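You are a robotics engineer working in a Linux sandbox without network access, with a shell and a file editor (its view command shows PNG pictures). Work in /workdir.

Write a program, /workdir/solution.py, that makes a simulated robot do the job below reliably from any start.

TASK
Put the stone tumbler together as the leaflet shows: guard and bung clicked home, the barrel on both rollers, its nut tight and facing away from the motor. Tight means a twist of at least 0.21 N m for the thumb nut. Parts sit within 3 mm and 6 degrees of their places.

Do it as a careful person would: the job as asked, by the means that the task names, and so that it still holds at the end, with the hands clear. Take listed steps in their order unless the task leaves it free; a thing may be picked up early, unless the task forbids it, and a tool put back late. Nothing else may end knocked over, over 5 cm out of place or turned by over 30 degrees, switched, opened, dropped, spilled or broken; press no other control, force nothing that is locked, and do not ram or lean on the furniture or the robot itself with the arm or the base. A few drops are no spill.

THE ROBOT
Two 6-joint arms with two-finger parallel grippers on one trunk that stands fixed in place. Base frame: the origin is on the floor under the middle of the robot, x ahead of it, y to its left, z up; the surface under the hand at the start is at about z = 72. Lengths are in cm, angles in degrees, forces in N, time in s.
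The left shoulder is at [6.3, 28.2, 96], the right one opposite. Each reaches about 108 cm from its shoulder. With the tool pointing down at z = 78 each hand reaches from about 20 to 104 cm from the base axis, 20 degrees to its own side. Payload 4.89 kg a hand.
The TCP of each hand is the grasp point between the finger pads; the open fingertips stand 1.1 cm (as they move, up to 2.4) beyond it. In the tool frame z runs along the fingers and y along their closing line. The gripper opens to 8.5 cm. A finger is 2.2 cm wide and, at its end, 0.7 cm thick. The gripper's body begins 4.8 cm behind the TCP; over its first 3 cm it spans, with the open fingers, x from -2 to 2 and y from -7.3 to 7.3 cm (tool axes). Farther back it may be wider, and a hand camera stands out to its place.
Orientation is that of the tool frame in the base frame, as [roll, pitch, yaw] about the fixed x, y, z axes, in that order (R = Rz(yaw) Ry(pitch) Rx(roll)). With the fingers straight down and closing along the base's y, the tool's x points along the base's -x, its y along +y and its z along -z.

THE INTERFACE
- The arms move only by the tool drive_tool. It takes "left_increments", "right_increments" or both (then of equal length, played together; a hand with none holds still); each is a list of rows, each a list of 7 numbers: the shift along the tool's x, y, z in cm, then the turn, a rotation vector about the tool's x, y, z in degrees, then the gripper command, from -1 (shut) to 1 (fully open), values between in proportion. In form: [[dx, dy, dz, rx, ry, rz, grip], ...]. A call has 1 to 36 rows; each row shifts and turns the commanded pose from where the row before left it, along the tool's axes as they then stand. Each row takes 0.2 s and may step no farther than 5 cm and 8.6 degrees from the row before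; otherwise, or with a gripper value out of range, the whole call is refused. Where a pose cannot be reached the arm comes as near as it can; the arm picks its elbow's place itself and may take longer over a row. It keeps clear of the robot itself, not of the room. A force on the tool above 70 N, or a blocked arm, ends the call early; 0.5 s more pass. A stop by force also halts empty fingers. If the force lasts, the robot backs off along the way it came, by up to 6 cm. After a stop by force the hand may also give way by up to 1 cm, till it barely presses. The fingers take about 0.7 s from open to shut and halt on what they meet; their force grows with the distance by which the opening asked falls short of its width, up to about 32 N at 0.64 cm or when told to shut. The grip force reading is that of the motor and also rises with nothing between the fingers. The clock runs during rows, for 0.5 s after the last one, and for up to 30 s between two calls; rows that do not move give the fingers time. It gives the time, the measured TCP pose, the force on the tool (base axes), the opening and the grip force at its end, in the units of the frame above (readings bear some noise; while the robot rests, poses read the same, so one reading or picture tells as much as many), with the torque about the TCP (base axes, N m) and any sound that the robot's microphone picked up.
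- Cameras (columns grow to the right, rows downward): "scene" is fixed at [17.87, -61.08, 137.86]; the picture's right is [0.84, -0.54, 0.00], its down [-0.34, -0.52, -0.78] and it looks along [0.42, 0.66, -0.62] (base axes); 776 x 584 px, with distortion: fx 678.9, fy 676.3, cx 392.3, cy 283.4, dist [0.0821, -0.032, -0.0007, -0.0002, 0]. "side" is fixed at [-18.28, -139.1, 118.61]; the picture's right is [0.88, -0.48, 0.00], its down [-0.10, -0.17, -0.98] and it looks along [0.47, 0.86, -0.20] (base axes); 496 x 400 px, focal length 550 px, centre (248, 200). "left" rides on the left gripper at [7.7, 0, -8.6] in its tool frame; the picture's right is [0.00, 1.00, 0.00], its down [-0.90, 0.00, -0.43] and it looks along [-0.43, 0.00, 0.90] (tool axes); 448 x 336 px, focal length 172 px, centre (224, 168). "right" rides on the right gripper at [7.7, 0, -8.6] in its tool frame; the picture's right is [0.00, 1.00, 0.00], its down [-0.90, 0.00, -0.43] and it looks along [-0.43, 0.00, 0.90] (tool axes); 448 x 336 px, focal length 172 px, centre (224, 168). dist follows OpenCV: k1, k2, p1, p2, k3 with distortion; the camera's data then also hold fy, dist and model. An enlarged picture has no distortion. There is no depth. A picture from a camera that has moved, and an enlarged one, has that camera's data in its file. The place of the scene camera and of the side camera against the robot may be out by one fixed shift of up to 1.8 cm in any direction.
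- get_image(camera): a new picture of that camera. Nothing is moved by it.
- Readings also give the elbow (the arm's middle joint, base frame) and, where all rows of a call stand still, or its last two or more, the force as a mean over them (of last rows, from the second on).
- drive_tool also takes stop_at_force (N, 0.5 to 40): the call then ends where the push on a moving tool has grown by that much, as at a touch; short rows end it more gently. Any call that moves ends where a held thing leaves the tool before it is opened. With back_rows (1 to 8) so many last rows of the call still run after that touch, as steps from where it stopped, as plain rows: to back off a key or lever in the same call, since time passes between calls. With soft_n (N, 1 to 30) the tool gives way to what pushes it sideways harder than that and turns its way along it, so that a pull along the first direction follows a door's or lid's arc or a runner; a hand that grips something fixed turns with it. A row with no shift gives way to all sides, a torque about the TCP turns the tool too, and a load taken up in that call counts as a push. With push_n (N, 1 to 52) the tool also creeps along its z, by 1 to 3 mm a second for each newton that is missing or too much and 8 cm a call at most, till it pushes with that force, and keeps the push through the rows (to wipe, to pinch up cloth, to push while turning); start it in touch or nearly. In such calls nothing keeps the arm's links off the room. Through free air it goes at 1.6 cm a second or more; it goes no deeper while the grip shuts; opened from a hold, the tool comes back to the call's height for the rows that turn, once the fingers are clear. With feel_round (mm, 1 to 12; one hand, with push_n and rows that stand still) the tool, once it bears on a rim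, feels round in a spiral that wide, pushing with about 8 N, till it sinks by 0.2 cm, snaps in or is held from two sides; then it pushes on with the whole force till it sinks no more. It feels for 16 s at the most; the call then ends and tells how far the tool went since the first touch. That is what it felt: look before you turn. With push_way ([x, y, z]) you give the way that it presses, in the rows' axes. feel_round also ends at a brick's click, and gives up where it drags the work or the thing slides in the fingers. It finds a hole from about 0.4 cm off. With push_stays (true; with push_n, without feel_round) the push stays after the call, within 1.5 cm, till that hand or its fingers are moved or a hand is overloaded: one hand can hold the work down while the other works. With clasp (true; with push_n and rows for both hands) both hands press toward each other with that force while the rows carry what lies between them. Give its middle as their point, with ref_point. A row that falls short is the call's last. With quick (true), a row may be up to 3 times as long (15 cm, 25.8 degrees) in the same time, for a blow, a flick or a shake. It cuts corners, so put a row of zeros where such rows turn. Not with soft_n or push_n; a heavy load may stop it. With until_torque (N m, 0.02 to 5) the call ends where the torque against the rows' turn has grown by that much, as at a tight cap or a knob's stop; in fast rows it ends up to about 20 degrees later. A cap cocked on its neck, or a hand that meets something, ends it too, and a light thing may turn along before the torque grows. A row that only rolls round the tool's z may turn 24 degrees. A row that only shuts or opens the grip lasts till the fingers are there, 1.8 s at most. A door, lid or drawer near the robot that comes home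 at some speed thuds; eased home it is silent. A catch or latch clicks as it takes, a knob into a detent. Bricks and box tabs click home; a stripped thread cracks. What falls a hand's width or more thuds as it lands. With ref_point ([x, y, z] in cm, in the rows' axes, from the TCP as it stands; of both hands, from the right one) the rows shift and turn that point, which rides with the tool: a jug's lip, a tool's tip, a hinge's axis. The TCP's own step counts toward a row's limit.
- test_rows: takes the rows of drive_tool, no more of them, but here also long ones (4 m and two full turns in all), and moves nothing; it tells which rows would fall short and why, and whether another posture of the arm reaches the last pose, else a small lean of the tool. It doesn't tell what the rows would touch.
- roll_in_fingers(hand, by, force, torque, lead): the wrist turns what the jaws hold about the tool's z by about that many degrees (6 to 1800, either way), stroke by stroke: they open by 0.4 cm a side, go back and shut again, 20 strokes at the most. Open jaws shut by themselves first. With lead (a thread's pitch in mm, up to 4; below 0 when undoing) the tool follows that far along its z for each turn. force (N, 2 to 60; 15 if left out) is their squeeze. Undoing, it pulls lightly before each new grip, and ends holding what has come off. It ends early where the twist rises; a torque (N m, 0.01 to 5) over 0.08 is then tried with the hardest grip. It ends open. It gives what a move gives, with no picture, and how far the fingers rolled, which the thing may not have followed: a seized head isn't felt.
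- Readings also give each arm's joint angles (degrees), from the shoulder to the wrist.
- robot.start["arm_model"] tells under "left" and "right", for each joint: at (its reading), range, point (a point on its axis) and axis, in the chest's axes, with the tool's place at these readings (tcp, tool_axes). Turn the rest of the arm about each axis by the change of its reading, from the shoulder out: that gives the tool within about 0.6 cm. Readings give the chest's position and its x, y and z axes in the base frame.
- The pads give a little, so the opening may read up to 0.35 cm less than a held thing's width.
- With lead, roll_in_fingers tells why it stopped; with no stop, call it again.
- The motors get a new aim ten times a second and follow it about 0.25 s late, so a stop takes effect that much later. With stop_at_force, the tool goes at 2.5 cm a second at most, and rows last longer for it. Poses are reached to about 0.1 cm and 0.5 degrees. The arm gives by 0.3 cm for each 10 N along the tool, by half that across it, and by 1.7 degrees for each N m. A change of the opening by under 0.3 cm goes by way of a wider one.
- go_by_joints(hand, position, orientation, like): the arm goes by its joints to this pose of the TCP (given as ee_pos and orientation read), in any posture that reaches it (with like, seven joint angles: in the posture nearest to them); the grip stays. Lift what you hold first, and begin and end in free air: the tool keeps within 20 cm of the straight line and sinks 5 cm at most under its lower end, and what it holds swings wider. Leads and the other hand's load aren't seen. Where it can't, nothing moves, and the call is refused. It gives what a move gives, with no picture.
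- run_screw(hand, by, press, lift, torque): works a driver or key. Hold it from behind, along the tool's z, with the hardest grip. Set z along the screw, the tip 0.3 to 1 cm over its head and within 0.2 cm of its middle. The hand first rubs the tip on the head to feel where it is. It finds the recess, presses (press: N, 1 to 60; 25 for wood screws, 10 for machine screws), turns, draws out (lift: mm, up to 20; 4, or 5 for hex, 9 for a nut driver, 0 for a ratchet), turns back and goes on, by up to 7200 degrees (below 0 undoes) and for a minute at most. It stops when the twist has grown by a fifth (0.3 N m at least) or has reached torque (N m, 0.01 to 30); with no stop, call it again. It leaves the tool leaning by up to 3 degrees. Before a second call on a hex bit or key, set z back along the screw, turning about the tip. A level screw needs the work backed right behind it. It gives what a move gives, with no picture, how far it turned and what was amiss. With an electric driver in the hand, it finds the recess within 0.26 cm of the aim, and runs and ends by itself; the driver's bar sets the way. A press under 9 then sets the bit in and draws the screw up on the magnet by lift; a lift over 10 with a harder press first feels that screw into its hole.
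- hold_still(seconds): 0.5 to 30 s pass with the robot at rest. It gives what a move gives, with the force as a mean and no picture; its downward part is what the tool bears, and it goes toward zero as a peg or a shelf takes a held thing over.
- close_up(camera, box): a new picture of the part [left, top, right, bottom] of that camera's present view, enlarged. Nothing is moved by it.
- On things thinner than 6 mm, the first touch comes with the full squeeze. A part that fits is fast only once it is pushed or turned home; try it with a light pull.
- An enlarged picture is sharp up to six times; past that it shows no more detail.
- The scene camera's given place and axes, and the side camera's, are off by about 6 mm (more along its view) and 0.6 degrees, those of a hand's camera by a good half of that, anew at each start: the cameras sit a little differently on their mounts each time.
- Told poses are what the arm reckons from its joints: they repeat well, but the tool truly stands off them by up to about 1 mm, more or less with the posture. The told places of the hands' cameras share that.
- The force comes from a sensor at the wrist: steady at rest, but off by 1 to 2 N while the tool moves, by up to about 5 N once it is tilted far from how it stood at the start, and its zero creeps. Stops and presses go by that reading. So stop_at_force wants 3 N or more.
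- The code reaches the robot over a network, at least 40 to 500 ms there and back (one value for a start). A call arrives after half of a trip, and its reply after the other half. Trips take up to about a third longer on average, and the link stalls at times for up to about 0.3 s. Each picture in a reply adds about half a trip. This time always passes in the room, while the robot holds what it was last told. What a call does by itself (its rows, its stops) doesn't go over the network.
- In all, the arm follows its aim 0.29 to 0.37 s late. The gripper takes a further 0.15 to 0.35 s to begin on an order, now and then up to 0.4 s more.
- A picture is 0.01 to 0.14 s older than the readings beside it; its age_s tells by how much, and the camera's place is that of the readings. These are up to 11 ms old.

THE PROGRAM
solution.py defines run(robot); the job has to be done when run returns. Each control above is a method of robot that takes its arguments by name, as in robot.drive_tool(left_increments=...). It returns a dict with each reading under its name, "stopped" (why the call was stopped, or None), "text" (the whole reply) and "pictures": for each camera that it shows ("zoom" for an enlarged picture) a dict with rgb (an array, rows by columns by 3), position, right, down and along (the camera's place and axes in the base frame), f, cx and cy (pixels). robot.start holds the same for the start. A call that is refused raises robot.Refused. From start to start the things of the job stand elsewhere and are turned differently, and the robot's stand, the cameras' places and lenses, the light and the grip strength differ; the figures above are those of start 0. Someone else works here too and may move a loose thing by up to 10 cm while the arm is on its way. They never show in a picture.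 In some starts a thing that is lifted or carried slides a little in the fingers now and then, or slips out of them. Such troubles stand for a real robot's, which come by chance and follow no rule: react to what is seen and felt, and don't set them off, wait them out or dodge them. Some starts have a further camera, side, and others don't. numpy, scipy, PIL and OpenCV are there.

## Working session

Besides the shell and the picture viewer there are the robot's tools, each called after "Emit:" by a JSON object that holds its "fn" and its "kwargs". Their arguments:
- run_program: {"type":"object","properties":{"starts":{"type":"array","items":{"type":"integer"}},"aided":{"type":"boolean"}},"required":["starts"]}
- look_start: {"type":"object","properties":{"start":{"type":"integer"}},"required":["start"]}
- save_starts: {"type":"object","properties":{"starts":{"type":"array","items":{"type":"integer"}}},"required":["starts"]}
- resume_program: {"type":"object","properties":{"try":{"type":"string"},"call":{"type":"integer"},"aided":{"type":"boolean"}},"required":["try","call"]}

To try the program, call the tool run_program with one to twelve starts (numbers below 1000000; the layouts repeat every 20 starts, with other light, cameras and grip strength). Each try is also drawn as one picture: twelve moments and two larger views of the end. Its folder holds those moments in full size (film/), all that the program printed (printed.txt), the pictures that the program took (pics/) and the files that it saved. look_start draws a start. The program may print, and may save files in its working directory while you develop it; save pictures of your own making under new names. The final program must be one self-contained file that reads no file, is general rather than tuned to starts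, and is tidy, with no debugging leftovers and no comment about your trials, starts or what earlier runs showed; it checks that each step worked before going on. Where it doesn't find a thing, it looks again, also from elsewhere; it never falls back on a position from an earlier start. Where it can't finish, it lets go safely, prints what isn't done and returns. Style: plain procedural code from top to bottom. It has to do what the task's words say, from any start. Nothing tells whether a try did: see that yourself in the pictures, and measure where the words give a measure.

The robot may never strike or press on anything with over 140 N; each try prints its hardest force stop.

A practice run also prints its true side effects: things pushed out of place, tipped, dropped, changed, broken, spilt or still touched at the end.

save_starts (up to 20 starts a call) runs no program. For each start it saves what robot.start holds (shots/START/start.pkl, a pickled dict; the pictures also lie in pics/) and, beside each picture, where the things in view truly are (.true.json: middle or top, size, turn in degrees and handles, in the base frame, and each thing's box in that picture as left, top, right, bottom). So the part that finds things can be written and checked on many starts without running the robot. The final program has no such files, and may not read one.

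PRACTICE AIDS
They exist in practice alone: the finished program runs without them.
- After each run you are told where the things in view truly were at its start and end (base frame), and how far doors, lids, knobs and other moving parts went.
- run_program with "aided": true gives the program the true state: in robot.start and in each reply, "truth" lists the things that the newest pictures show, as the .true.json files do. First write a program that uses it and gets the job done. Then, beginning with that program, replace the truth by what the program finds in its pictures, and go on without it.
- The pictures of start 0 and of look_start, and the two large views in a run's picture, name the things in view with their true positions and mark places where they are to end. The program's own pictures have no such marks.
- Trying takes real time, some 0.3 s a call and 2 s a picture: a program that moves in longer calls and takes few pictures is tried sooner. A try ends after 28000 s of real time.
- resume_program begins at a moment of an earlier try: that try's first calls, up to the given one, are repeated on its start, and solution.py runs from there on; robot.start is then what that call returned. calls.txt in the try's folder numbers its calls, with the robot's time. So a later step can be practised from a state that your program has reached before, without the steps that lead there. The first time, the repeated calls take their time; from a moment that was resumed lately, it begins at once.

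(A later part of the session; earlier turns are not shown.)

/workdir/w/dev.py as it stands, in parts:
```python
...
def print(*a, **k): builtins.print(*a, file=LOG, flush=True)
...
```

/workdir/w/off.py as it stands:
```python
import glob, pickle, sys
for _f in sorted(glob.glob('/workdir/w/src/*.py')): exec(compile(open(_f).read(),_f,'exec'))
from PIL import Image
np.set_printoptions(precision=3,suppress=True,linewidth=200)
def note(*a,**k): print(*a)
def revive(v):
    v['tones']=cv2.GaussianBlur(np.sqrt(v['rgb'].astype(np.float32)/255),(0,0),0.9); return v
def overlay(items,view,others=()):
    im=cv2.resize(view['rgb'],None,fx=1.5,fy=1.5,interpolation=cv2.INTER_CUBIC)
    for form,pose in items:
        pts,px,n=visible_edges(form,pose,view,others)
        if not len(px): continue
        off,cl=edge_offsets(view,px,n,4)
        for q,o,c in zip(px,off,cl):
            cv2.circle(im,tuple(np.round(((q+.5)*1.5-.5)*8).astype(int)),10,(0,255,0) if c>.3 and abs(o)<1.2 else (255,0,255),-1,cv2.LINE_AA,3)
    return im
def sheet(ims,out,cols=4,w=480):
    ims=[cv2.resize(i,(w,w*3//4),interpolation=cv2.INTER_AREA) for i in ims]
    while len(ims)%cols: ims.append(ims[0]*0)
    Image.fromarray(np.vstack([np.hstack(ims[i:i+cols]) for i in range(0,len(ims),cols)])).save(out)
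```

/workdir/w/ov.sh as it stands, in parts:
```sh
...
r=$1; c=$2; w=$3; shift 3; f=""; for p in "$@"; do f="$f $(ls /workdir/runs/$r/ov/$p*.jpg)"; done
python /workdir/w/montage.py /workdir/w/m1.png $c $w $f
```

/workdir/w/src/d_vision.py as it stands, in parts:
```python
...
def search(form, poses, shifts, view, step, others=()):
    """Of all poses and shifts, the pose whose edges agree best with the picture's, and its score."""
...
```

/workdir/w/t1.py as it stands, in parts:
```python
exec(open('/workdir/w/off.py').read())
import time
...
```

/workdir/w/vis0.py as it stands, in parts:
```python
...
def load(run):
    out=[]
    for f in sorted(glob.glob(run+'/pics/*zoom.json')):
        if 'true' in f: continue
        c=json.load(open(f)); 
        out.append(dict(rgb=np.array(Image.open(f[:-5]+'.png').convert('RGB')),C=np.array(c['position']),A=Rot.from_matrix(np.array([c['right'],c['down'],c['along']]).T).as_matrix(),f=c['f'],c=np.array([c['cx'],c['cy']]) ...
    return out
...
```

Emit:
{"fn": "run_program", "kwargs": {"starts": [60,61,62,63,64,65], "aided": true}}

```text
start 60: the program ran to its end; ended at 278 s after 118 calls; force stops 0; side effects: none; picture: runs/028_start60/film.png
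truly, at the start (base frame, cm): bearing block middle [51.6, 6.8, 73.4], turned -29.0 degrees; bearing block middle [83.1, 5.1, 73.4], turned -167.0 degrees; bearing block middle [55.5, 26.2, 73.4], turned -95.0 degrees; bearing block middle [60.8, -1.7, 73.4], turned 141.0 degrees; geared roller middle [77.1, 41.2, 74.5], turned -108.0 degrees; plain roller middle [76.1, 34.7, 74.5], turned -108.0 degrees; tumbler barrel middle [79.0, -17.7, 77.0], turned -21.0 degrees; barrel lid middle [59.5, -23.5, 73.2], turned -67.0 degrees; gear guard middle [59.8, 33.3, 75.3], turned -47.0 degrees; rubber bung middle [61.1, -9.3, 73.7], turned 4.0 degrees; thumb nut middle [58.1, -36.2, 72.8], turned -14.0 degrees; roller cradle middle [77.2, 37.8, 73.2], turned -108.0 degrees; tumbler frame middle [71.5, 11.3, 76.7], turned -90.0 degrees
truly, at the end (base frame, cm): bearing block middle [51.6, 6.8, 73.4], turned -29.0 degrees; bearing block middle [82.4, -0.6, 72.8], turned -164.0 degrees; bearing block middle [55.5, 26.2, 73.4], turned -95.0 degrees; bearing block middle [60.8, -1.7, 73.4], turned 141.0 degrees; geared roller middle [77.1, 41.2, 74.5], turned -108.0 degrees; plain roller middle [76.1, 34.7, 74.5], turned -108.0 degrees; tumbler barrel middle [79.0, -17.7, 77.0], turned -21.0 degrees; barrel lid middle [59.5, -23.5, 73.2], turned -67.0 degrees; gear guard middle [59.8, 33.3, 75.3], turned -47.0 degrees; rubber bung middle [61.1, -9.3, 73.7], turned 4.0 degrees; thumb nut middle [58.1, -36.2, 72.8], turned -14.0 degrees; sample mailer left inner wall middle [44.5, -63.3, 72.1], turned to 0.0 degrees (shut 90.0, open 0.0); marble sample middle [54.0, -55.0, 72.8], turned -86.0 degrees; sample mailer left wall top middle [44.5, -66.5, 72.1], turned to 0.0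 degrees (shut 90.0, open 0.0); sample mailer left front ear middle [36.1, -70.5, 72.1], turned to -0.0 degrees (shut 90.0, open 0.0); sample mailer left outer wall middle [44.5, -69.7, 72.1], turned to -0.0 degrees (shut 90.0, open 0.0)
truly, parts that move: sample mailer left inner wall turns from 90 (shut) to 0 (open) degrees: 0 at the start, 0 to 0 on the way, 0 at the end; sample mailer left back ear turns from 90 (shut) to 0 (open) degrees: 0 at the start, 0 to 0 on the way, 0 at the end; sample mailer left wall top turns from 90 (shut) to 0 (open) degrees: 0 at the start, 0 to 0 on the way, 0 at the end; sample mailer left front ear turns from 90 (shut) to 0 (open) degrees: -0 at the start, -0 to -0 on the way, -0 at the end; sample mailer left outer wall turns from 90 (shut) to 0 (open) degrees: -0 at the start, -0 to -0 on the way, -0 at the end
NOT DONE 118 calls 149 s

start 61: the program ran to its end; ended at 1074 s after 431 calls; force stops 0; side effects: none; picture: runs/028_start61/film.png
truly, at the start (base frame, cm): bearing block middle [37.6, 13.7, 73.4], turned 71.0 degrees; bearing block middle [60.5, -17.8, 73.4], turned 135.0 degrees; bearing block middle [31.1, 15.7, 73.4], turned -168.0 degrees; bearing block middle [28.0, -2.0, 73.4], turned -109.0 degrees; geared roller middle [59.3, 40.4, 74.5], turned -111.0 degrees; plain roller middle [58.1, 34.0, 74.5], turned -111.0 degrees; tumbler barrel middle [29.3, -21.6, 77.0], turned -172.0 degrees; barrel lid middle [53.4, -32.0, 73.2], turned -114.0 degrees; gear guard middle [69.4, 13.4, 75.3], turned -179.0 degrees; rubber bung middle [41.3, -22.8, 73.7], turned 87.0 degrees; thumb nut middle [57.1, -12.8, 72.8], turned 143.0 degrees; roller cradle middle [59.3, 37.1, 73.2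], turned -111.0 degrees; tumbler frame middle [56.5, 6.3, 76.7], turned -90.0 degrees; leaflet middle [82.9, 4.0, 85.3], turned -90.0 degrees
truly, at the end (base frame, cm): bearing block middle [29.1, 10.9, 72.8], turned 7.0 degrees; bearing block middle [61.9, -20.0, 73.4], turned 180.0 degrees; bearing block middle [32.0, 16.0, 73.4], turned 180.0 degrees; bearing block middle [27.3, -1.7, 73.4], turned -114.0 degrees; geared roller middle [59.4, 40.4, 74.5], turned -110.0 degrees; plain roller middle [45.3, 38.4, 73.4], turned -114.0 degrees; tumbler barrel middle [29.3, -21.6, 77.0], turned -172.0 degrees; barrel lid middle [53.4, -32.0, 73.2], turned -114.0 degrees; gear guard middle [38.6, 30.0, 75.3], turned 180.0 degrees; rubber bung middle [41.3, -22.8, 73.7], turned 87.0 degrees; thumb nut middle [30.1, -3.1, 72.8], turned 19.0 degrees; marble sample middle [39.0, -60.0, 72.8], turned -86.0 degrees; marble sample middle [46.5, -60.0, 72.8], turned -95.0 degrees; sample mailer left inner wall middle [29.5, -68.3, 72.1], turned to 0.0 degrees (shut 90.0, open 0.0); marble sample middle [54.0, -60.0, 72.8], turned -87.0 degrees; sample mailer left wall top middle [29.5, -71.5, 72.1], turned to 0.0 degrees (shut 90.0, open 0.0)
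truly, parts that move: sample mailer left inner wall turns from 90 (shut) to 0 (open) degrees: 0 at the start, 0 to 0 on the way, 0 at the end; sample mailer left wall top turns from 90 (shut) to 0 (open) degrees: 0 at the start, 0 to 0 on the way, 0 at the end
NOT DONE 431 calls 726 s

start 62: the program ran to its end; ended at 2119 s after 886 calls; force stops 0; side effects: none; picture: runs/028_start62/film.png
truly, at the start (base frame, cm): bearing block middle [78.7, 23.3, 73.4], turned 95.0 degrees; bearing block middle [44.8, 13.6, 73.4], turned -73.0 degrees; bearing block middle [58.3, -11.0, 73.4], turned -24.0 degrees; bearing block middle [55.2, -1.0, 73.4], turned -62.0 degrees; geared roller middle [61.5, 39.4, 74.5], turned -104.0 degrees; plain roller middle [60.9, 32.9, 74.5], turned -104.0 degrees; tumbler barrel middle [85.4, -26.8, 77.0], turned 172.0 degrees; barrel lid middle [69.9, -19.3, 73.2], turned -114.0 degrees; gear guard middle [48.0, -0.7, 75.3], turned -166.0 degrees; rubber bung middle [51.5, -30.1, 73.7], turned -114.0 degrees; thumb nut middle [68.3, -38.2, 72.8], turned 87.0 degrees; tumbler frame middle [66.5, 6.3, 76.7], turned -90.0 degrees; roller cradle middle [61.7, 36.1, 73.2], turned -104.0 degrees; leaflet middle [92.2, 2.5, 85.3], turned -89.0 degrees; marble sample middle [64.0, -60.0, 72.8], turned -87.0 degrees; marble sample middle [56.5, -60.0, 72.8], turned -95.0 degrees
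truly, at the end (base frame, cm): bearing block middle [69.7, 9.5, 77.0], turned -90.0 degrees; bearing block middle [63.3, 9.5, 77.0], turned -90.0 degrees; bearing block middle [58.3, -11.0, 73.4], turned -24.0 degrees; bearing block middle [48.1, 13.9, 72.8], turned -180.0 degrees; geared roller middle [61.5, 39.4, 74.5], turned -104.0 degrees; plain roller middle [60.9, 32.9, 74.5], turned -104.0 degrees; tumbler barrel middle [67.6, -24.7, 78.2], turned 163.0 degrees; barrel lid middle [70.2, -18.8, 73.2], turned -115.0 degrees; gear guard middle [48.0, -0.7, 75.3], turned -166.0 degrees; rubber bung middle [51.5, -30.1, 73.7], turned -114.0 degrees; thumb nut middle [68.3, -38.2, 72.8], turned 87.0 degrees; marble sample middle [49.0, -60.0, 72.8], turned -86.0 degrees; sample mailer left inner wall middle [39.5, -68.3, 72.1], turned to 0.0 degrees (shut 90.0, open 0.0); sample mailer left wall top middle [39.5, -71.5, 72.1], turned to 0.0 degrees (shut 90.0, open 0.0); marble sample middle [56.5, -60.0, 72.8], turned -95.0 degrees; sample mailer left outer wall middle [39.5, -74.7, 72.1], turned to -0.0 degrees (shut 90.0, open 0.0)
truly, parts that move: sample mailer left inner wall turns from 90 (shut) to 0 (open) degrees: 0 at the start, 0 to 0 on the way, 0 at the end; sample mailer left wall top turns from 90 (shut) to 0 (open) degrees: 0 at the start, 0 to 0 on the way, 0 at the end; sample mailer left outer wall turns from 90 (shut) to 0 (open) degrees: -0 at the start, -0 to -0 on the way, -0 at the end
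NOT DONE 886 calls 1419 s

start 63: the program ran to its end; ended at 288 s after 133 calls; force stops 0; side effects: none; picture: runs/028_start63/film.png
truly, at the start (base frame, cm): bearing block middle [38.6, -2.2, 73.4], turned -71.0 degrees; bearing block middle [44.5, -14.8, 73.4], turned -105.0 degrees; bearing block middle [44.9, -1.2, 73.4], turned -153.0 degrees; bearing block middle [50.3, 10.4, 73.4], turned -83.0 degrees; geared roller middle [65.4, 27.3, 74.5], turned -101.0 degrees; plain roller middle [65.3, 20.8, 74.5], turned -101.0 degrees; tumbler barrel middle [67.5, -21.2, 77.0], turned 78.0 degrees; barrel lid middle [53.0, -41.1, 73.2], turned 37.0 degrees; gear guard middle [66.1, 36.6, 75.3], turned 153.0 degrees; rubber bung middle [55.2, -20.1, 73.7], turned -146.0 degrees; thumb nut middle [50.0, -10.4, 72.8], turned 129.0 degrees; roller cradle middle [65.9, 24.0, 73.2], turned -101.0 degrees; tumbler frame middle [61.5, 1.3, 76.7], turned -90.0 degrees; leaflet middle [84.2, -9.3, 85.3], turned -91.0 degrees
truly, at the end (base frame, cm): bearing block middle [38.6, -2.2, 73.4], turned -71.0 degrees; bearing block middle [44.5, -14.8, 73.4], turned -105.0 degrees; bearing block middle [44.9, -1.2, 73.4], turned -153.0 degrees; bearing block middle [31.5, 19.7, 72.8], turned 178.0 degrees; geared roller middle [65.4, 27.3, 74.5], turned -101.0 degrees; plain roller middle [65.3, 20.8, 74.5], turned -101.0 degrees; tumbler barrel middle [67.5, -21.2, 77.0], turned 78.0 degrees; barrel lid middle [53.0, -41.1, 73.2], turned 37.0 degrees; gear guard middle [66.1, 36.6, 75.3], turned 153.0 degrees; rubber bung middle [55.2, -20.1, 73.7], turned -146.0 degrees; thumb nut middle [50.0, -10.4, 72.8], turned 129.0 degrees;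 marble sample middle [44.0, -65.0, 72.8], turned -86.0 degrees; marble sample middle [51.5, -65.0, 72.8], turned -95.0 degrees; sample mailer left inner wall middle [34.5, -73.3, 72.1], turned to 0.0 degrees (shut 90.0, open 0.0); sample mailer left wall top middle [34.5, -76.5, 72.1], turned to 0.0 degrees (shut 90.0, open 0.0); marble sample middle [59.0, -65.0, 72.8], turned -87.0 degrees
truly, parts that move: sample mailer left inner wall turns from 90 (shut) to 0 (open) degrees: 0 at the start, 0 to 0 on the way, 0 at the end; sample mailer left wall top turns from 90 (shut) to 0 (open) degrees: 0 at the start, 0 to 0 on the way, 0 at the end
NOT DONE 133 calls 172 s

start 64: the program ran to its end; ended at 515 s after 229 calls; force stops 0; side effects: none; picture: runs/028_start64/film.png
truly, at the start (base frame, cm): bearing block middle [48.3, -6.6, 73.4], turned -166.0 degrees; bearing block middle [38.1, 16.1, 73.4], turned -61.0 degrees; bearing block middle [33.2, 30.5, 73.4], turned 163.0 degrees; bearing block middle [26.9, -16.5, 73.4], turned -79.0 degrees; geared roller middle [42.9, 42.5, 74.5], turned -65.0 degrees; plain roller middle [46.6, 37.1, 74.5], turned -65.0 degrees; tumbler barrel middle [58.4, -14.0, 77.0], turned -100.0 degrees; barrel lid middle [49.8, -27.8, 73.2], turned 147.0 degrees; gear guard middle [32.3, 20.5, 75.3], turned 4.0 degrees; rubber bung middle [40.4, -12.3, 73.7], turned -178.0 degrees; thumb nut middle [73.9, -23.6, 72.8], turned 31.0 degrees; roller cradle middle [45.2, 40.1, 73.2], turned -65.0 degrees; tumbler frame middle [56.5, 11.3, 76.7], turned -90.0 degrees; leaflet middle [82.7, 2.6, 85.3], turned -89.0 degrees
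truly, at the end (base frame, cm): bearing block middle [46.6, -13.2, 73.4], turned -169.0 degrees; bearing block middle [46.6, 10.7, 72.8], turned -140.0 degrees; bearing block middle [33.2, 30.5, 73.4], turned 163.0 degrees; bearing block middle [26.9, -16.5, 73.4], turned -79.0 degrees; geared roller middle [42.9, 42.5, 74.5], turned -65.0 degrees; plain roller middle [46.6, 37.1, 74.5], turned -65.0 degrees; tumbler barrel middle [36.9, -30.8, 76.5], turned 110.0 degrees; barrel lid middle [50.5, -28.5, 73.2], turned 144.0 degrees; gear guard middle [23.8, 3.6, 73.4], turned -157.0 degrees; rubber bung middle [40.4, -12.3, 73.7], turned -178.0 degrees; thumb nut middle [73.9, -23.6, 72.8], turned 31.0 degrees; marble sample middle [39.0, -55.0, 72.8], turned -86.0 degrees; roller cradle middle [45.2, 40.1, 73.2], turned -65.0 degrees; marble sample middle [46.5, -55.0, 72.8], turned -95.0 degrees; sample mailer left inner wall middle [29.5, -63.3, 72.1], turned to 0.0 degrees (shut 90.0, open 0.0); sample mailer left wall top middle [29.5, -66.5, 72.1], turned to 0.0 degrees (shut 90.0, open 0.0)
truly, parts that move: sample mailer left inner wall turns from 90 (shut) to 0 (open) degrees: 0 at the start, 0 to 0 on the way, 0 at the end; sample mailer left wall top turns from 90 (shut) to 0 (open) degrees: 0 at the start, 0 to 0 on the way, 0 at the end
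NOT DONE 229 calls 382 s

start 65: the program ran to its end; ended at 408 s after 169 calls; force stops 0; side effects: tb bearing is still touched; picture: runs/028_start65/film.png
truly, at the start (base frame, cm): bearing block middle [40.6, 19.2, 73.4], turned 40.0 degrees; bearing block middle [37.3, 15.1, 73.4], turned -89.0 degrees; bearing block middle [71.1, 18.0, 73.4], turned -4.0 degrees; bearing block middle [48.1, -13.7, 73.4], turned -159.0 degrees; geared roller middle [61.0, 33.5, 74.5], turned -117.0 degrees; plain roller middle [59.0, 27.3, 74.5], turned -117.0 degrees; tumbler barrel middle [86.8, -29.7, 77.0], turned -21.0 degrees; barrel lid middle [49.8, -44.9, 73.2], turned 83.0 degrees; gear guard middle [47.9, 16.7, 75.3], turned -175.0 degrees; rubber bung middle [41.8, 2.6, 73.7], turned 126.0 degrees; thumb nut middle [62.1, -20.8, 72.8], turned 10.0 degrees; roller cradle middle [60.5, 30.2, 73.2], turned -117.0 degrees; tumbler frame middle [61.5, 1.3, 76.7], turned -90.0 degrees; leaflet middle [86.6, 2.1, 85.3], turned -91.0 degrees
truly, at the end (base frame, cm): bearing block middle [40.6, 19.2, 73.4], turned 40.0 degrees; bearing block middle [37.3, 15.1, 73.4], turned -89.0 degrees; bearing block middle [71.1, 18.0, 73.4], turned -4.0 degrees; bearing block middle [34.1, 34.9, 103.7], turned -90.0 degrees; geared roller middle [61.0, 33.5, 74.5], turned -117.0 degrees; plain roller middle [59.0, 27.3, 74.5], turned -117.0 degrees; tumbler barrel middle [86.8, -29.7, 77.0], turned -21.0 degrees; barrel lid middle [49.8, -44.9, 73.2], turned 83.0 degrees; gear guard middle [47.9, 16.7, 75.3], turned -175.0 degrees; rubber bung middle [41.8, 2.6, 73.7], turned 126.0 degrees; thumb nut middle [62.1, -20.8, 72.8], turned 10.0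 degrees; marble sample middle [44.0, -65.0, 72.8], turned -86.0 degrees; marble sample middle [51.5, -65.0, 72.8], turned -95.0 degrees; sample mailer left inner wall middle [34.5, -73.3, 72.1], turned to 0.0 degrees (shut 90.0, open 0.0); roller cradle middle [60.5, 30.2, 73.2], turned -117.0 degrees; sample mailer left wall top middle [34.5, -76.5, 72.1], turned to 0.0 degrees (shut 90.0, open 0.0)
truly, parts that move: sample mailer left inner wall turns from 90 (shut) to 0 (open) degrees: 0 at the start, 0 to 0 on the way, 0 at the end; sample mailer left wall top turns from 90 (shut) to 0 (open) degrees: 0 at the start, 0 to 0 on the way, 0 at the end
NOT DONE 169 calls 261 s
```

```bash
cd /workdir/runs; for s in 60 63 65; do echo "---- $s"; sed -n '/== survey/,$p' 028_start$s/log.txt | grep -v "second\|options" | cut -c1-210 | head -34; done
```

```text
---- 60
== survey done at call 79, clock 211.0 real 115
[83] match block 1 [83.13  5.15 72.08] 102.51 0.37 0.95
[85] match block 1 [83.12  5.16 72.08] 102.73 0.40 0.98
[95] gripped block 1 2.39 2.40 25.80 0.00
[98]   drive_tool: None ['heard: thud']
[98]      TRUTH block 1  off [  2.26  -7.63 -12.38] at [82.4, -0.6, 72.8] yaw -164.0 tilt 90 (believed 21)
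DROP block 1 tilt 1 4 at [80.95  7.08 87.23]
While fitting the block 1: dropped.
While fitting the block 1: the left arm cannot reach [82.8  7.4 91.9].
While fitting the block 1: the left arm cannot reach [82.8  7.6 92.7].
While fitting the block 1: the left arm cannot reach [82.9  7.7 93.5].
While fitting the block 1: the left arm cannot reach [82.9  7.9 94.3].
GAVE UP block 1
Stopped: the block 1 could not be fitted. Not fitted: block 1, block 2, block 3, block 4, geared roller, plain roller, guard, barrel, bung, lid, nut.
While withdrawing: the left arm cannot reach [83.   8.1 95.1].
While withdrawing: the left arm cannot reach [83.   8.3 96.2].
---- 63
== survey done at call 83, clock 198.7 real 116
[87] match block 1 [50.29 10.3  72.1 ] 6.51 0.34 0.99
[89] match block 1 [50.28 10.31 72.1 ] 6.61 0.44 0.98
[99] gripped block 1 1.61 1.60 35.60 0.00
[101]      TRUTH block 1 in hand off [12.29 -3.21  4.64] at [31.5, 19.7, 72.8] yaw 178.0 tilt 90 (believed 56)
[102]      TRUTH block 1  off [-12.36   1.64  -5.23] at [31.5, 19.7, 72.8] yaw 178.0 tilt 90 (believed 56)
DROP block 1 tilt -1 3 at [43.89 16.14 79.33]
While fitting the block 1: dropped.
[107] frame located [-0.01  0.01 -0.  ] [ 0.    0.   -0.08] 0.99
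[114] anyhow block 1 [31.45 19.68 72.87] 90.00 [0.35 0.24 0.25 0.83 0.89 0.89 0.41 0.44 0.36 0.37 0.39 0.4 ]
[115]      TRUTH block 1  off [ 0.05  0.02 -0.07] at [31.5, 19.7, 72.8] yaw 178.0 tilt 90 (believed 90)
While fitting the block 1: the right arm cannot reach [24.  19.9 85.3].
While fitting the block 1: the right arm cannot reach [21.5 18.4 89.9].
While fitting the block 1: the right arm cannot reach [20.7 18.4 91.2].
While fitting the block 1: the right arm cannot reach [20.7 18.4 91.2].
GAVE UP block 1
Stopped: the block 1 could not be fitted. Not fitted: block 1, block 2, block 3, block 4, geared roller, plain roller, guard, barrel, bung, lid, nut.
While withdrawing: the right arm cannot reach [20.7 18.4 91.2].
While withdrawing: the right arm cannot reach [20.7 18.4 91.2].
---- 65
== survey done at call 81, clock 208.8 real 120
[85] match block 1 [ 48.18 -13.71  72.03] 111.92 0.33 0.95
[87] match block 1 [ 48.17 -13.64  72.03] 112.02 0.39 0.94
[97] gripped block 1 2.40 2.40 36.20 0.00
[99]   drive_tool: None ['heard: thud']
[99]      TRUTH block 1 in hand off [  9.47 -18.58   1.76] at [45.7, -8.3, 73.2] yaw 164.0 tilt 90 (believed 56)
[100]      TRUTH block 1  off [ -9.82  -8.64 -16.34] at [45.7, -8.3, 73.2] yaw 164.0 tilt 90 (believed 56)
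DROP block 1 tilt -1 3 at [55.4  -1.5  90.77]
While fitting the block 1: dropped.
[105] frame located [ 0.02 -0.04 -0.  ] [-0.    0.   -0.08] 0.94
[113] anyhow block 1 [ 57.97 -10.84  76.22] 90.00 [0.36 0.32 0.44 0.4  0.29 0.34 0.39 0.45 0.42 0.44 0.46 0.23 0.43 0.45 0.63 0.58 0.62 0.38 0.42 0.49 0.45 0.52 0.44 0.2 ]
[114]      TRUTH block 1  off [-12.27   2.54  -3.02] at [45.7, -8.3, 73.2] yaw 164.0 tilt 90 (believed 90)
[118] match block 1 [ 56.47 -10.53  76.22] 0.77 0.21 0.68
[120] match block 1 [ 56.37 -10.44  76.22] 1.43 0.23 0.71
[130] gripped block 1 2.32 1.60 35.70 0.00
[141] anyhow block 1 [45.82 -8.22 72.96] 91.18 [0.27 0.29 0.49 0.26 0.38 0.38 0.77 0.87 0.87 0.63 0.78 0.82]
[142]      TRUTH block 1  off [-0.12 -0.08  0.24] at [45.7, -8.3, 73.2] yaw 164.0 tilt 90 (believed 91)
[146] match block 1 [45.43 -9.58 72.99] 75.63 0.32 0.84
[148] match block 1 [45.46 -9.78 72.99] 75.11 0.30 0.89
[155] gripped block 1 1.60 1.60 35.60 31.18
[156]      TRUTH block 1 in hand off [ 0.09 -0.03 -0.27] at [45.8, -8.3, 76.1] yaw 165.0 tilt 90 (believed 91)
While fitting the block 1: the left arm cannot reach [ 42.6 -13.4  77.3].
While fitting the block 1: the left arm cannot reach [ 39.5 -16.5  90.3].
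While fitting the block 1: the left arm cannot reach [ 39.6 -16.6  90.4].
While fitting the block 1: the left arm cannot reach [ 39.6 -16.6  90.4].
GAVE UP block 1
Stopped: the block 1 could not be fitted. Not fitted: block 1, block 2, block 3, block 4, geared roller, plain roller, guard, barrel, bung, lid, nut.
While withdrawing: the left arm cannot reach [ 39.6 -16.6  90.4].
While withdrawing: the left arm cannot reach [ 39.6 -16.6  90.4].
```

```bash
cd /workdir/runs; for s in 64 61 62; do echo "---- $s"; sed -n '/== survey/,$p' 028_start$s/log.txt | grep -v "second\|options\|\] match\|\] frame " | sed 's/\(anyhow[^]]*\] [0-9.]*\) \[\(.*\)\]/\1/' | cut -c1-170 | head -52; done
```

```text
---- 64
== survey done at call 81, clock 188.4 real 107
[86]      TRUTH block 1  off [-1.73 -6.58  0.02] at [46.6, -13.2, 73.4] yaw -169.0 tilt 0 (believed 0)
[94] anyhow block 1 [53.13 -0.44 76.13] 83.75
[99] anyhow block 1 [59.69 -0.43 76.15] 87.78
[100]      TRUTH block 1  off [-13.09 -12.77  -2.75] at [46.6, -13.2, 73.4] yaw -169.0 tilt 0 (believed 88)
[115] gripped barrel 1.04 0.90 35.40 0.00
[118]      TRUTH barrel  off [-11.43  -9.15 -12.22] at [36.9, -30.8, 76.5] yaw 110.0 tilt 90 (believed 25)
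[118]      TRUTH lid  off [ 0.75 -0.68 -0.12] at [50.5, -28.5, 73.2] yaw 144.0 tilt 0 (believed 0)
DROP barrel tilt 1 4 at [ 46.21 -25.44  92.15]
While fitting the block 1: dropped.
[130] anyhow block 1 [59.6  -0.57 76.44] 180.00
[135] anyhow block 1 [53.1  14.85 76.29] 90.00
[136]      TRUTH block 1  off [-15.     1.25  -2.89] at [38.1, 16.1, 73.4] yaw -61.0 tilt 0 (believed 90)
[151] gripped block 3 2.39 2.40 34.70 0.00
[152]      TRUTH block 1  off [-15.     1.25   0.01] at [38.1, 16.1, 76.3] yaw -61.0 tilt 0 (believed 90)
[153]   drive_tool: None ['heard: thud']
[153]      TRUTH block 3 in hand off [-13.52  10.15   0.6 ] at [46.6, 10.7, 72.8] yaw -140.0 tilt 90 (believed 56)
[153]      TRUTH block 1  off [-6.5  -4.15 -3.49] at [46.6, 10.7, 72.8] yaw -140.0 tilt 90 (believed 90)
[154]      TRUTH block 3  off [ 12.32  -1.11 -11.54] at [46.6, 10.7, 72.8] yaw -140.0 tilt 90 (believed 56)
DROP block 3 tilt 1 4 at [35.14 10.19 85.57]
While fitting the block 1: dropped.
[166] anyhow block 1 [53.32 -0.71 75.72] 149.54
[171] anyhow block 1 [53.19 14.45 76.44] 180.00
[176] anyhow block 1 [46.68 10.68 72.78] 91.62
[177]      TRUTH block 1  off [-0.08  0.02  0.02] at [46.6, 10.7, 72.8] yaw -140.0 tilt 90 (believed 92)
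[188] anyhow block 3 [ 46.58 -13.28  73.36] 0.00
[189]      TRUTH block 3  off [0.02 0.08 0.04] at [46.6, -13.2, 73.4] yaw -169.0 tilt 0 (believed 0)
[205] gripped guard 1.60 1.60 34.80 0.00
[207]      TRUTH guard in hand off [ 14.21 -10.1  -11.42] at [22.2, 5.5, 75.4] yaw -52.0 tilt 90 (believed 56)
[208]      TRUTH guard  off [-15.49 -12.61  -7.23] at [23.8, 3.6, 73.4] yaw -157.0 tilt 90 (believed 56)
DROP guard tilt -1 4 at [35.97 16.16 83.16]
While fitting the block 1: dropped.
[220] anyhow block 1 [46.65 10.69 72.88] 90.00
While fitting the block 1: the left arm cannot reach [26.  15.8 90. ].
While fitting the block 1: the left arm cannot reach [31.8 17.3 95.8].
GAVE UP block 1
Stopped: the block 1 could not be fitted. Not fitted: block 1, block 2, block 3, block 4, geared roller, plain roller, guard, barrel, bung, lid, nut.
---- 61
== survey done at call 83, clock 217.0 real 123
[99] gripped block 1 2.40 2.40 37.70 0.00
[101]   drive_tool: None ['heard: thud']
[101]      TRUTH block 1 in hand off [-8.31 12.5   6.53] at [31.1, 15.7, 73.4] yaw -168.0 tilt 0 (believed 56)
[102]      TRUTH block 1  off [-12.02   3.33 -10.6 ] at [31.1, 15.7, 73.4] yaw -168.0 tilt 0 (believed 56)
DROP block 1 tilt 1 4 at [43.74 14.16 85.21]
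While fitting the block 1: dropped.
[114] anyhow block 1 [53.12 -5.68 75.6 ] 80.53
[119] anyhow block 1 [53.16  9.32 75.7 ] 99.08
[120]      TRUTH block 1  off [-22.06   6.38  -2.3 ] at [31.1, 15.7, 73.4] yaw -168.0 tilt 0 (believed 99)
[135] gripped guard 1.60 1.60 37.80 0.00
[137]      TRUTH guard in hand off [-16.8   -2.56  13.38] at [60.4, 24.9, 73.4] yaw 110.0 tilt 90 (believed 0)
[138]      TRUTH guard  off [ 16.78  -2.53 -13.41] at [60.4, 24.9, 73.4] yaw 110.0 tilt 90 (believed 0)
DROP guard tilt 0 4 at [43.32 27.38 91.15]
While fitting the block 1: dropped.
[150] anyhow block 1 [59.52  9.56 76.04] 90.37
[151]      TRUTH block 1  off [  0.98 -27.36  -2.64] at [60.5, -17.8, 73.4] yaw 135.0 tilt 0 (believed 90)
[163] gripped nut 2.95 2.90 38.00 0.00
[165]   drive_tool: None ['heard: thud']
[165]      TRUTH nut in hand off [-9.42 -2.1  15.87] at [30.1, -3.1, 72.8] yaw 19.0 tilt 180 (believed 56)
[166]      TRUTH nut  off [ -7.96   1.45 -16.71] at [30.1, -3.1, 72.8] yaw 19.0 tilt 180 (believed 56)
DROP nut tilt 1 4 at [39.56 -5.32 90.63]
While fitting the block 1: dropped.
[178] anyhow block 1 [59.52 -5.88 76.27] 90.00
[183] anyhow block 1 [59.57  9.56 76.09] 86.94
[199] gripped plain roller 2.20 2.20 37.90 0.00
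[201]   drive_tool: None ['heard: thud']
[201]      TRUTH plain roller in hand off [-19.76   1.06  11.95] at [45.3, 38.4, 73.4] yaw -114.0 tilt 87 (believed 146)
[202]      TRUTH plain roller  off [  1.6    0.57 -23.06] at [45.3, 38.4, 73.4] yaw -114.0 tilt 87 (believed 146)
DROP plain roller tilt 1 4 at [44.88 37.34 97.37]
While fitting the block 1: dropped.
[213] anyhow block 1 [59.2  -5.88 76.27] 90.00
[218] anyhow block 1 [59.5   9.54 75.96] 78.23
[219]      TRUTH block 1  off [  1.   -27.34  -2.56] at [60.5, -17.8, 73.4] yaw 135.0 tilt 0 (believed 78)
[229] anyhow guard [58.73 24.32 75.16] 90.00
[234] anyhow guard [60.3  24.84 73.51] 90.00
[235]      TRUTH guard  off [ 0.1   0.06 -0.11] at [60.4, 24.9, 73.4] yaw 110.0 tilt 90 (believed 90)
[251] gripped guard 6.25 6.20 37.40 45.00
[254] set down guard [ 0.01  0.09 -0.02] 45.00 90
[264] anyhow guard [37.92 29.67 75.31] 0.00
[280] gripped block 2 2.40 2.40 37.40 0.00
[281]      TRUTH block 1  off [  1.   -27.34   0.34] at [60.5, -17.8, 76.3] yaw 135.0 tilt 0 (believed 78)
[282]      TRUTH block 1  off [  2.5  -27.54  -0.06] at [62.0, -18.0, 75.9] yaw -180.0 tilt 0 (believed 78)
[283]      TRUTH block 1  off [  2.6  -27.54  -2.56] at [62.1, -18.0, 73.4] yaw -180.0 tilt 0 (believed 78)
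[283] set down block 2 [ 0.03  0.06 -0.  ] 0.20 0
[295] anyhow block 2 [ 62.01 -18.02  73.22] 0.12
[312] gripped block 2 2.40 2.40 37.80 0.12
[313]      TRUTH block 1  off [  2.6  -27.54   0.44] at [62.1, -18.0, 76.4] yaw -179.0 tilt 0 (believed 78)
[314]      TRUTH block 1  off [-28.4    6.16  -2.56] at [31.1, 15.7, 73.4] yaw -168.0 tilt 0 (believed 78)
[315] set down block 2 [-0.02  0.01 -0.16] 0.21 0
[327] anyhow block 2 [53.15 -5.52 76.06] 103.37
[328]      TRUTH block 2  off [  8.75 -14.48  -2.66] at [61.9, -20.0, 73.4] yaw 180.0 tilt 0 (believed 103)
---- 62
== survey done at call 78, clock 213.1 real 118
[95] gripped block 1 2.40 2.40 36.50 0.00
[97]      TRUTH block 1 in hand off [  8.01 -15.83  14.61] at [55.2, -1.0, 73.4] yaw -62.0 tilt 0 (believed 56)
[98]      TRUTH block 1  off [-15.19  -8.77 -14.85] at [55.2, -1.0, 73.4] yaw -62.0 tilt 0 (believed 56)
DROP block 1 tilt -1 4 at [70.18  9.52 89.47]
While fitting the block 1: dropped.
[110] anyhow block 1 [69.83  9.41 75.75] 96.53
[135] anyhow block 1 [51.43 13.12 73.47] 0.00
[136]      TRUTH block 1  off [-0.03 -0.12 -0.07] at [51.4, 13.0, 73.4] yaw -44.0 tilt 0 (believed 0)
[151] gripped block 1 2.40 2.40 36.90 0.00
[156] held block 1 [-0.19 -0.03  0.15] [ 0. -0. -0.] 0.93
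[162] lowered [-0.07 -0.04  0.17]
[171] seat block 1 [-0.01  0.07 -0.  ] [ 0.28 -0.06  0.13] 0.98
== block 1 done at call 171, clock 414.1 real 268
[187] gripped block 2 2.40 2.40 37.50 0.00
[192] held block 2 [-0.06 -0.17  0.  ] [-0.05 -0.02 -0.01] 0.94
[198] lowered [ 0.02  0.05 -0.7 ]
[199] felt {'push_n': 5} [ 0.02  0.02 -0.16]
[208] seat block 2 [ 0.04  0.03 -0.  ] [ 0.23 -0.02  0.04] 0.88
== block 2 done at call 208, clock 481.6 real 315
[224] gripped block 3 1.59 1.60 36.70 0.00
[226]   drive_tool: None ['heard: thud']
[226]      TRUTH block 3 in hand off [ 7.48 11.92  8.88] at [69.7, 9.5, 77.0] yaw -90.0 tilt 0 (believed 56)
[227]      TRUTH block 3  off [ -1.82  12.17 -11.21] at [69.7, 9.5, 77.0] yaw -90.0 tilt 0 (believed 56)
DROP block 3 tilt -1 4 at [69.74 -3.43 89.52]
While fitting the block 3: dropped.
[239] anyhow block 3 [79.39  4.13 72.97] 90.00
[240]      TRUTH block 3  off [ 0.01 -0.13 -0.17] at [79.4, 4.0, 72.8] yaw -93.0 tilt 90 (believed 90)
[255] gripped block 3 2.40 2.40 36.80 15.00
[256]      TRUTH block 3 in hand off [-0.    0.09  0.21] at [79.4, 4.0, 75.8] yaw -81.0 tilt 90 (believed 90)
[258] set down block 3 [-0.01 -0.05 -0.04] 15.30 0
[268] anyhow block 3 [48.09 13.97 72.75] 87.87
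[284] gripped block 3 2.40 2.40 36.50 2.13
[285]      TRUTH block 3 in hand off [ 0.04 -0.04 -0.08] at [48.1, 13.9, 75.8] yaw -141.0 tilt 90 (believed 88)
[287] set down block 3 [-0.01  0.02 -0.16] 0.13 0
[297] anyhow block 3 [60.99 19.08 80.15] 179.40
[302] anyhow block 3 [48.1  14.09 72.97] 90.00
[307] anyhow block 3 [63.17 -5.78 76.38] 90.00
[312] anyhow block 3 [65.85 12.46 81.21] 129.59
[317] anyhow block 3 [65.63 21.38 75.02] 109.29
[342] anyhow block 3 [47.86 13.69 73.38] 90.00
[349] anyhow block 3 [ 87.44 -17.67  73.3 ] 90.00
[350]      TRUTH block 3  off [-29.14   6.67   0.1 ] at [58.3, -11.0, 73.4] yaw -24.0 tilt 0 (believed 90)
[365] gripped barrel 1.05 0.90 36.80 0.00
[367]      TRUTH barrel in hand off [-7.35 -3.64 10.32] at [67.6, -24.7, 78.2] yaw 163.0 tilt 19 (believed 0)
[368]      TRUTH barrel  off [  7.34  -3.65 -10.32] at [67.6, -24.7, 78.2] yaw 163.0 tilt 19 (believed 0)
DROP barrel tilt 0 4 at [ 60.34 -25.12  92.32]
While fitting the block 3: dropped.
[384] anyhow block 3 [ 84.26 -16.78  73.41] 0.00
[389] anyhow block 3 [ 90.73 -17.46  72.25] 118.24
[397] anyhow block 3 [ 95.6  -17.59  73.31] 90.00
[421] anyhow block 3 [48.06 14.1  72.96] 90.00
```

```bash
cd /workdir/runs; grep -H "in hand off" 01[1-9]*/log.txt 026*/log.txt | python -c "
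import sys,re,numpy as np
for l in sys.stdin:
    m=re.search(r'(\S+)/log.txt:\[(\d+)\] +TRUTH (.*?) in hand off \[(.*?)\] at (\[.*?\]).*tilt (\S+) \(believed (\S+)\)',l)
    d=np.array(m[4].split(),float)
    if np.linalg.norm(d)>0.55 or abs(float(m[6])-float(m[7]))>3: print(m[1],m[2],m[3],d,m[5],m[6],m[7])
" | awk '!s[$1 $3 $4]++' | head -40; for d in 019* 026*; do echo -n "$d:$(grep -c '== ' $d/log.txt) "; done; echo; grep -H "TRUTH" 019*/log.txt 026*/log.txt | grep -v "in hand" | python -c "
import sys,re,numpy as np
seen=set()
for l in sys.stdin:
    m=re.search(r'(\S+)/log.txt:\[(\d+)\] +TRUTH (.*?)  off \[(.*?)\] at (\[.*?\]).*tilt (\S+) \(believed (\S+)\)',l)
    d=np.array(m[4].split(),float)
    if 2<np.linalg.norm(d)<11 and abs(d[2])<.5 and m[1] not in seen: seen.add(m[1]); print(m[1],m[2],m[3],d,m[5],m[6],m[7])
"
```

```text
018_start25 334 guard [-0.07  0.01  0.05] [59.0, 7.7, 78.6] 5 1
018_start25 559 lid [-0.09  0.02 -0.15] [61.5, -11.5, 82.1] 76 89
018_start25 616 lid [-0.1   0.04 -0.12] [61.4, -11.2, 82.1] 75 90
018_start25 629 lid [-0.02  0.04 -0.08] [58.4, -22.5, 92.5] 14 0
018_start27 98 block 1 [-0.1   0.02  0.93] [64.6, 4.6, 80.3] 0 0
018_start27 464 lid [-0.25 -0.    0.16] [61.6, -11.4, 81.8] 71 90
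018_start27 468 lid [-0.34 -0.02  0.19] [61.6, -11.1, 81.7] 67 90
018_start27 470 lid [-0.31  0.04  0.19] [61.5, -9.5, 82.4] 75 92
018_start27 478 lid [-0.32  0.05  0.12] [58.6, -22.4, 92.5] 18 0
018_start27 505 lid [ 9.59  0.72 18.6 ] [47.2, -22.1, 73.2] 0 1
018_start27 547 lid [-0.16 -0.03  0.06] [61.6, -11.6, 81.9] 76 90
018_start27 549 lid [-0.22 -0.03  0.18] [61.6, -11.2, 81.9] 71 91
018_start27 553 lid [-0.11  0.02  0.24] [61.3, -9.6, 82.5] 81 92
018_start27 599 lid [-0.26 -0.03  0.11] [61.6, -11.4, 81.9] 73 90
018_start27 603 lid [-0.3  -0.03  0.15] [61.5, -11.2, 81.7] 68 90
018_start27 604 lid [-0.21  0.01  0.21] [61.7, -9.5, 82.4] 77 93
019_start45 351 barrel [-21.09  -6.32  13.6 ] [88.1, -28.4, 76.5] 90 0
026_start49 434 barrel [ 0.06 -0.14  0.68] [61.8, -9.3, 90.6] 0 0
026_start51 208 block 4 [-0.01 -0.03  1.44] [58.3, -10.5, 82.9] 7 0
026_start51 313 guard [0.09 0.16 0.74] [59.1, 7.7, 88.4] 2 0
026_start51 376 barrel [-0.13 -0.   -0.18] [60.8, -3.0, 82.9] 86 90
026_start56 418 bung [-17.7  -10.98  17.39] [52.5, -8.6, 73.7] 0 82
026_start59 364 barrel [-0.25 -0.71 14.33] [56.1, -14.3, 77.0] 0 0
019_start40:0 019_start41:12 019_start42:0 019_start43:0 019_start44:11 019_start45:8 019_start46:11 019_start47:0 019_start48:0 019_start49:4 019_start50:2 019_start51:0 026_start48:12 026_start49:12 026_start50:6 026_start51:8 026_start52:12 026_start53:12 026_start54:12 026_start55:12 026_start56:12 026_start57:12 026_start58:12 026_start59:12 
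019_start41 196 block 4 [ 6.21 -4.92  0.04] [66.8, -22.7, 73.4] 0 0
026_start48 462 lid [ 7.58 -2.45 -0.04] [75.9, -40.8, 73.3] 0 0
026_start50 86 block 1 [ 0.51 -6.09 -0.08] [67.1, -8.3, 73.4] 0 0
```

```bash
cd /workdir/w; cat > /tmp/t_list.py <<'P'
exec(open('/workdir/w/off.py').read())
import re
rows=[]
for d in sorted(glob.glob('/workdir/runs/028_*'))+sorted(glob.glob('/workdir/runs/026_*')):
    for f in sorted(glob.glob(d+'/ov/*.pkl')):
        p=pickle.load(open(f,'rb'))
        if p['items'][0]=='anyhow' and '026_start51' not in d:
            sh=np.array(p['items'][4].strip('[]').replace('|','').split(),float)
            rows.append((f,p['items'][1],p['items'][2],p['items'][3],sh.max()))
pickle.dump(rows,open('/tmp/any_rows.pkl','wb'))
print(len(rows))
ims=[]
for i,r in enumerate(rows):
    if r[0].split('/')[3] in ('028_start64','028_start65','028_start63') or i in range(0,8):
        im=cv2.imread(r[0].replace('.pkl','.jpg'))[...,::-1].copy()
        cv2.putText(im,f"{i} {r[1]} {r[4]:.2f} t{r[3]}",(10,50),0,1.6,(255,255,0),3); ims.append(im)
sheet(ims[:20],'/workdir/w/m1.png',5,400)
P
python /tmp/t_list.py
```

```text
76
```

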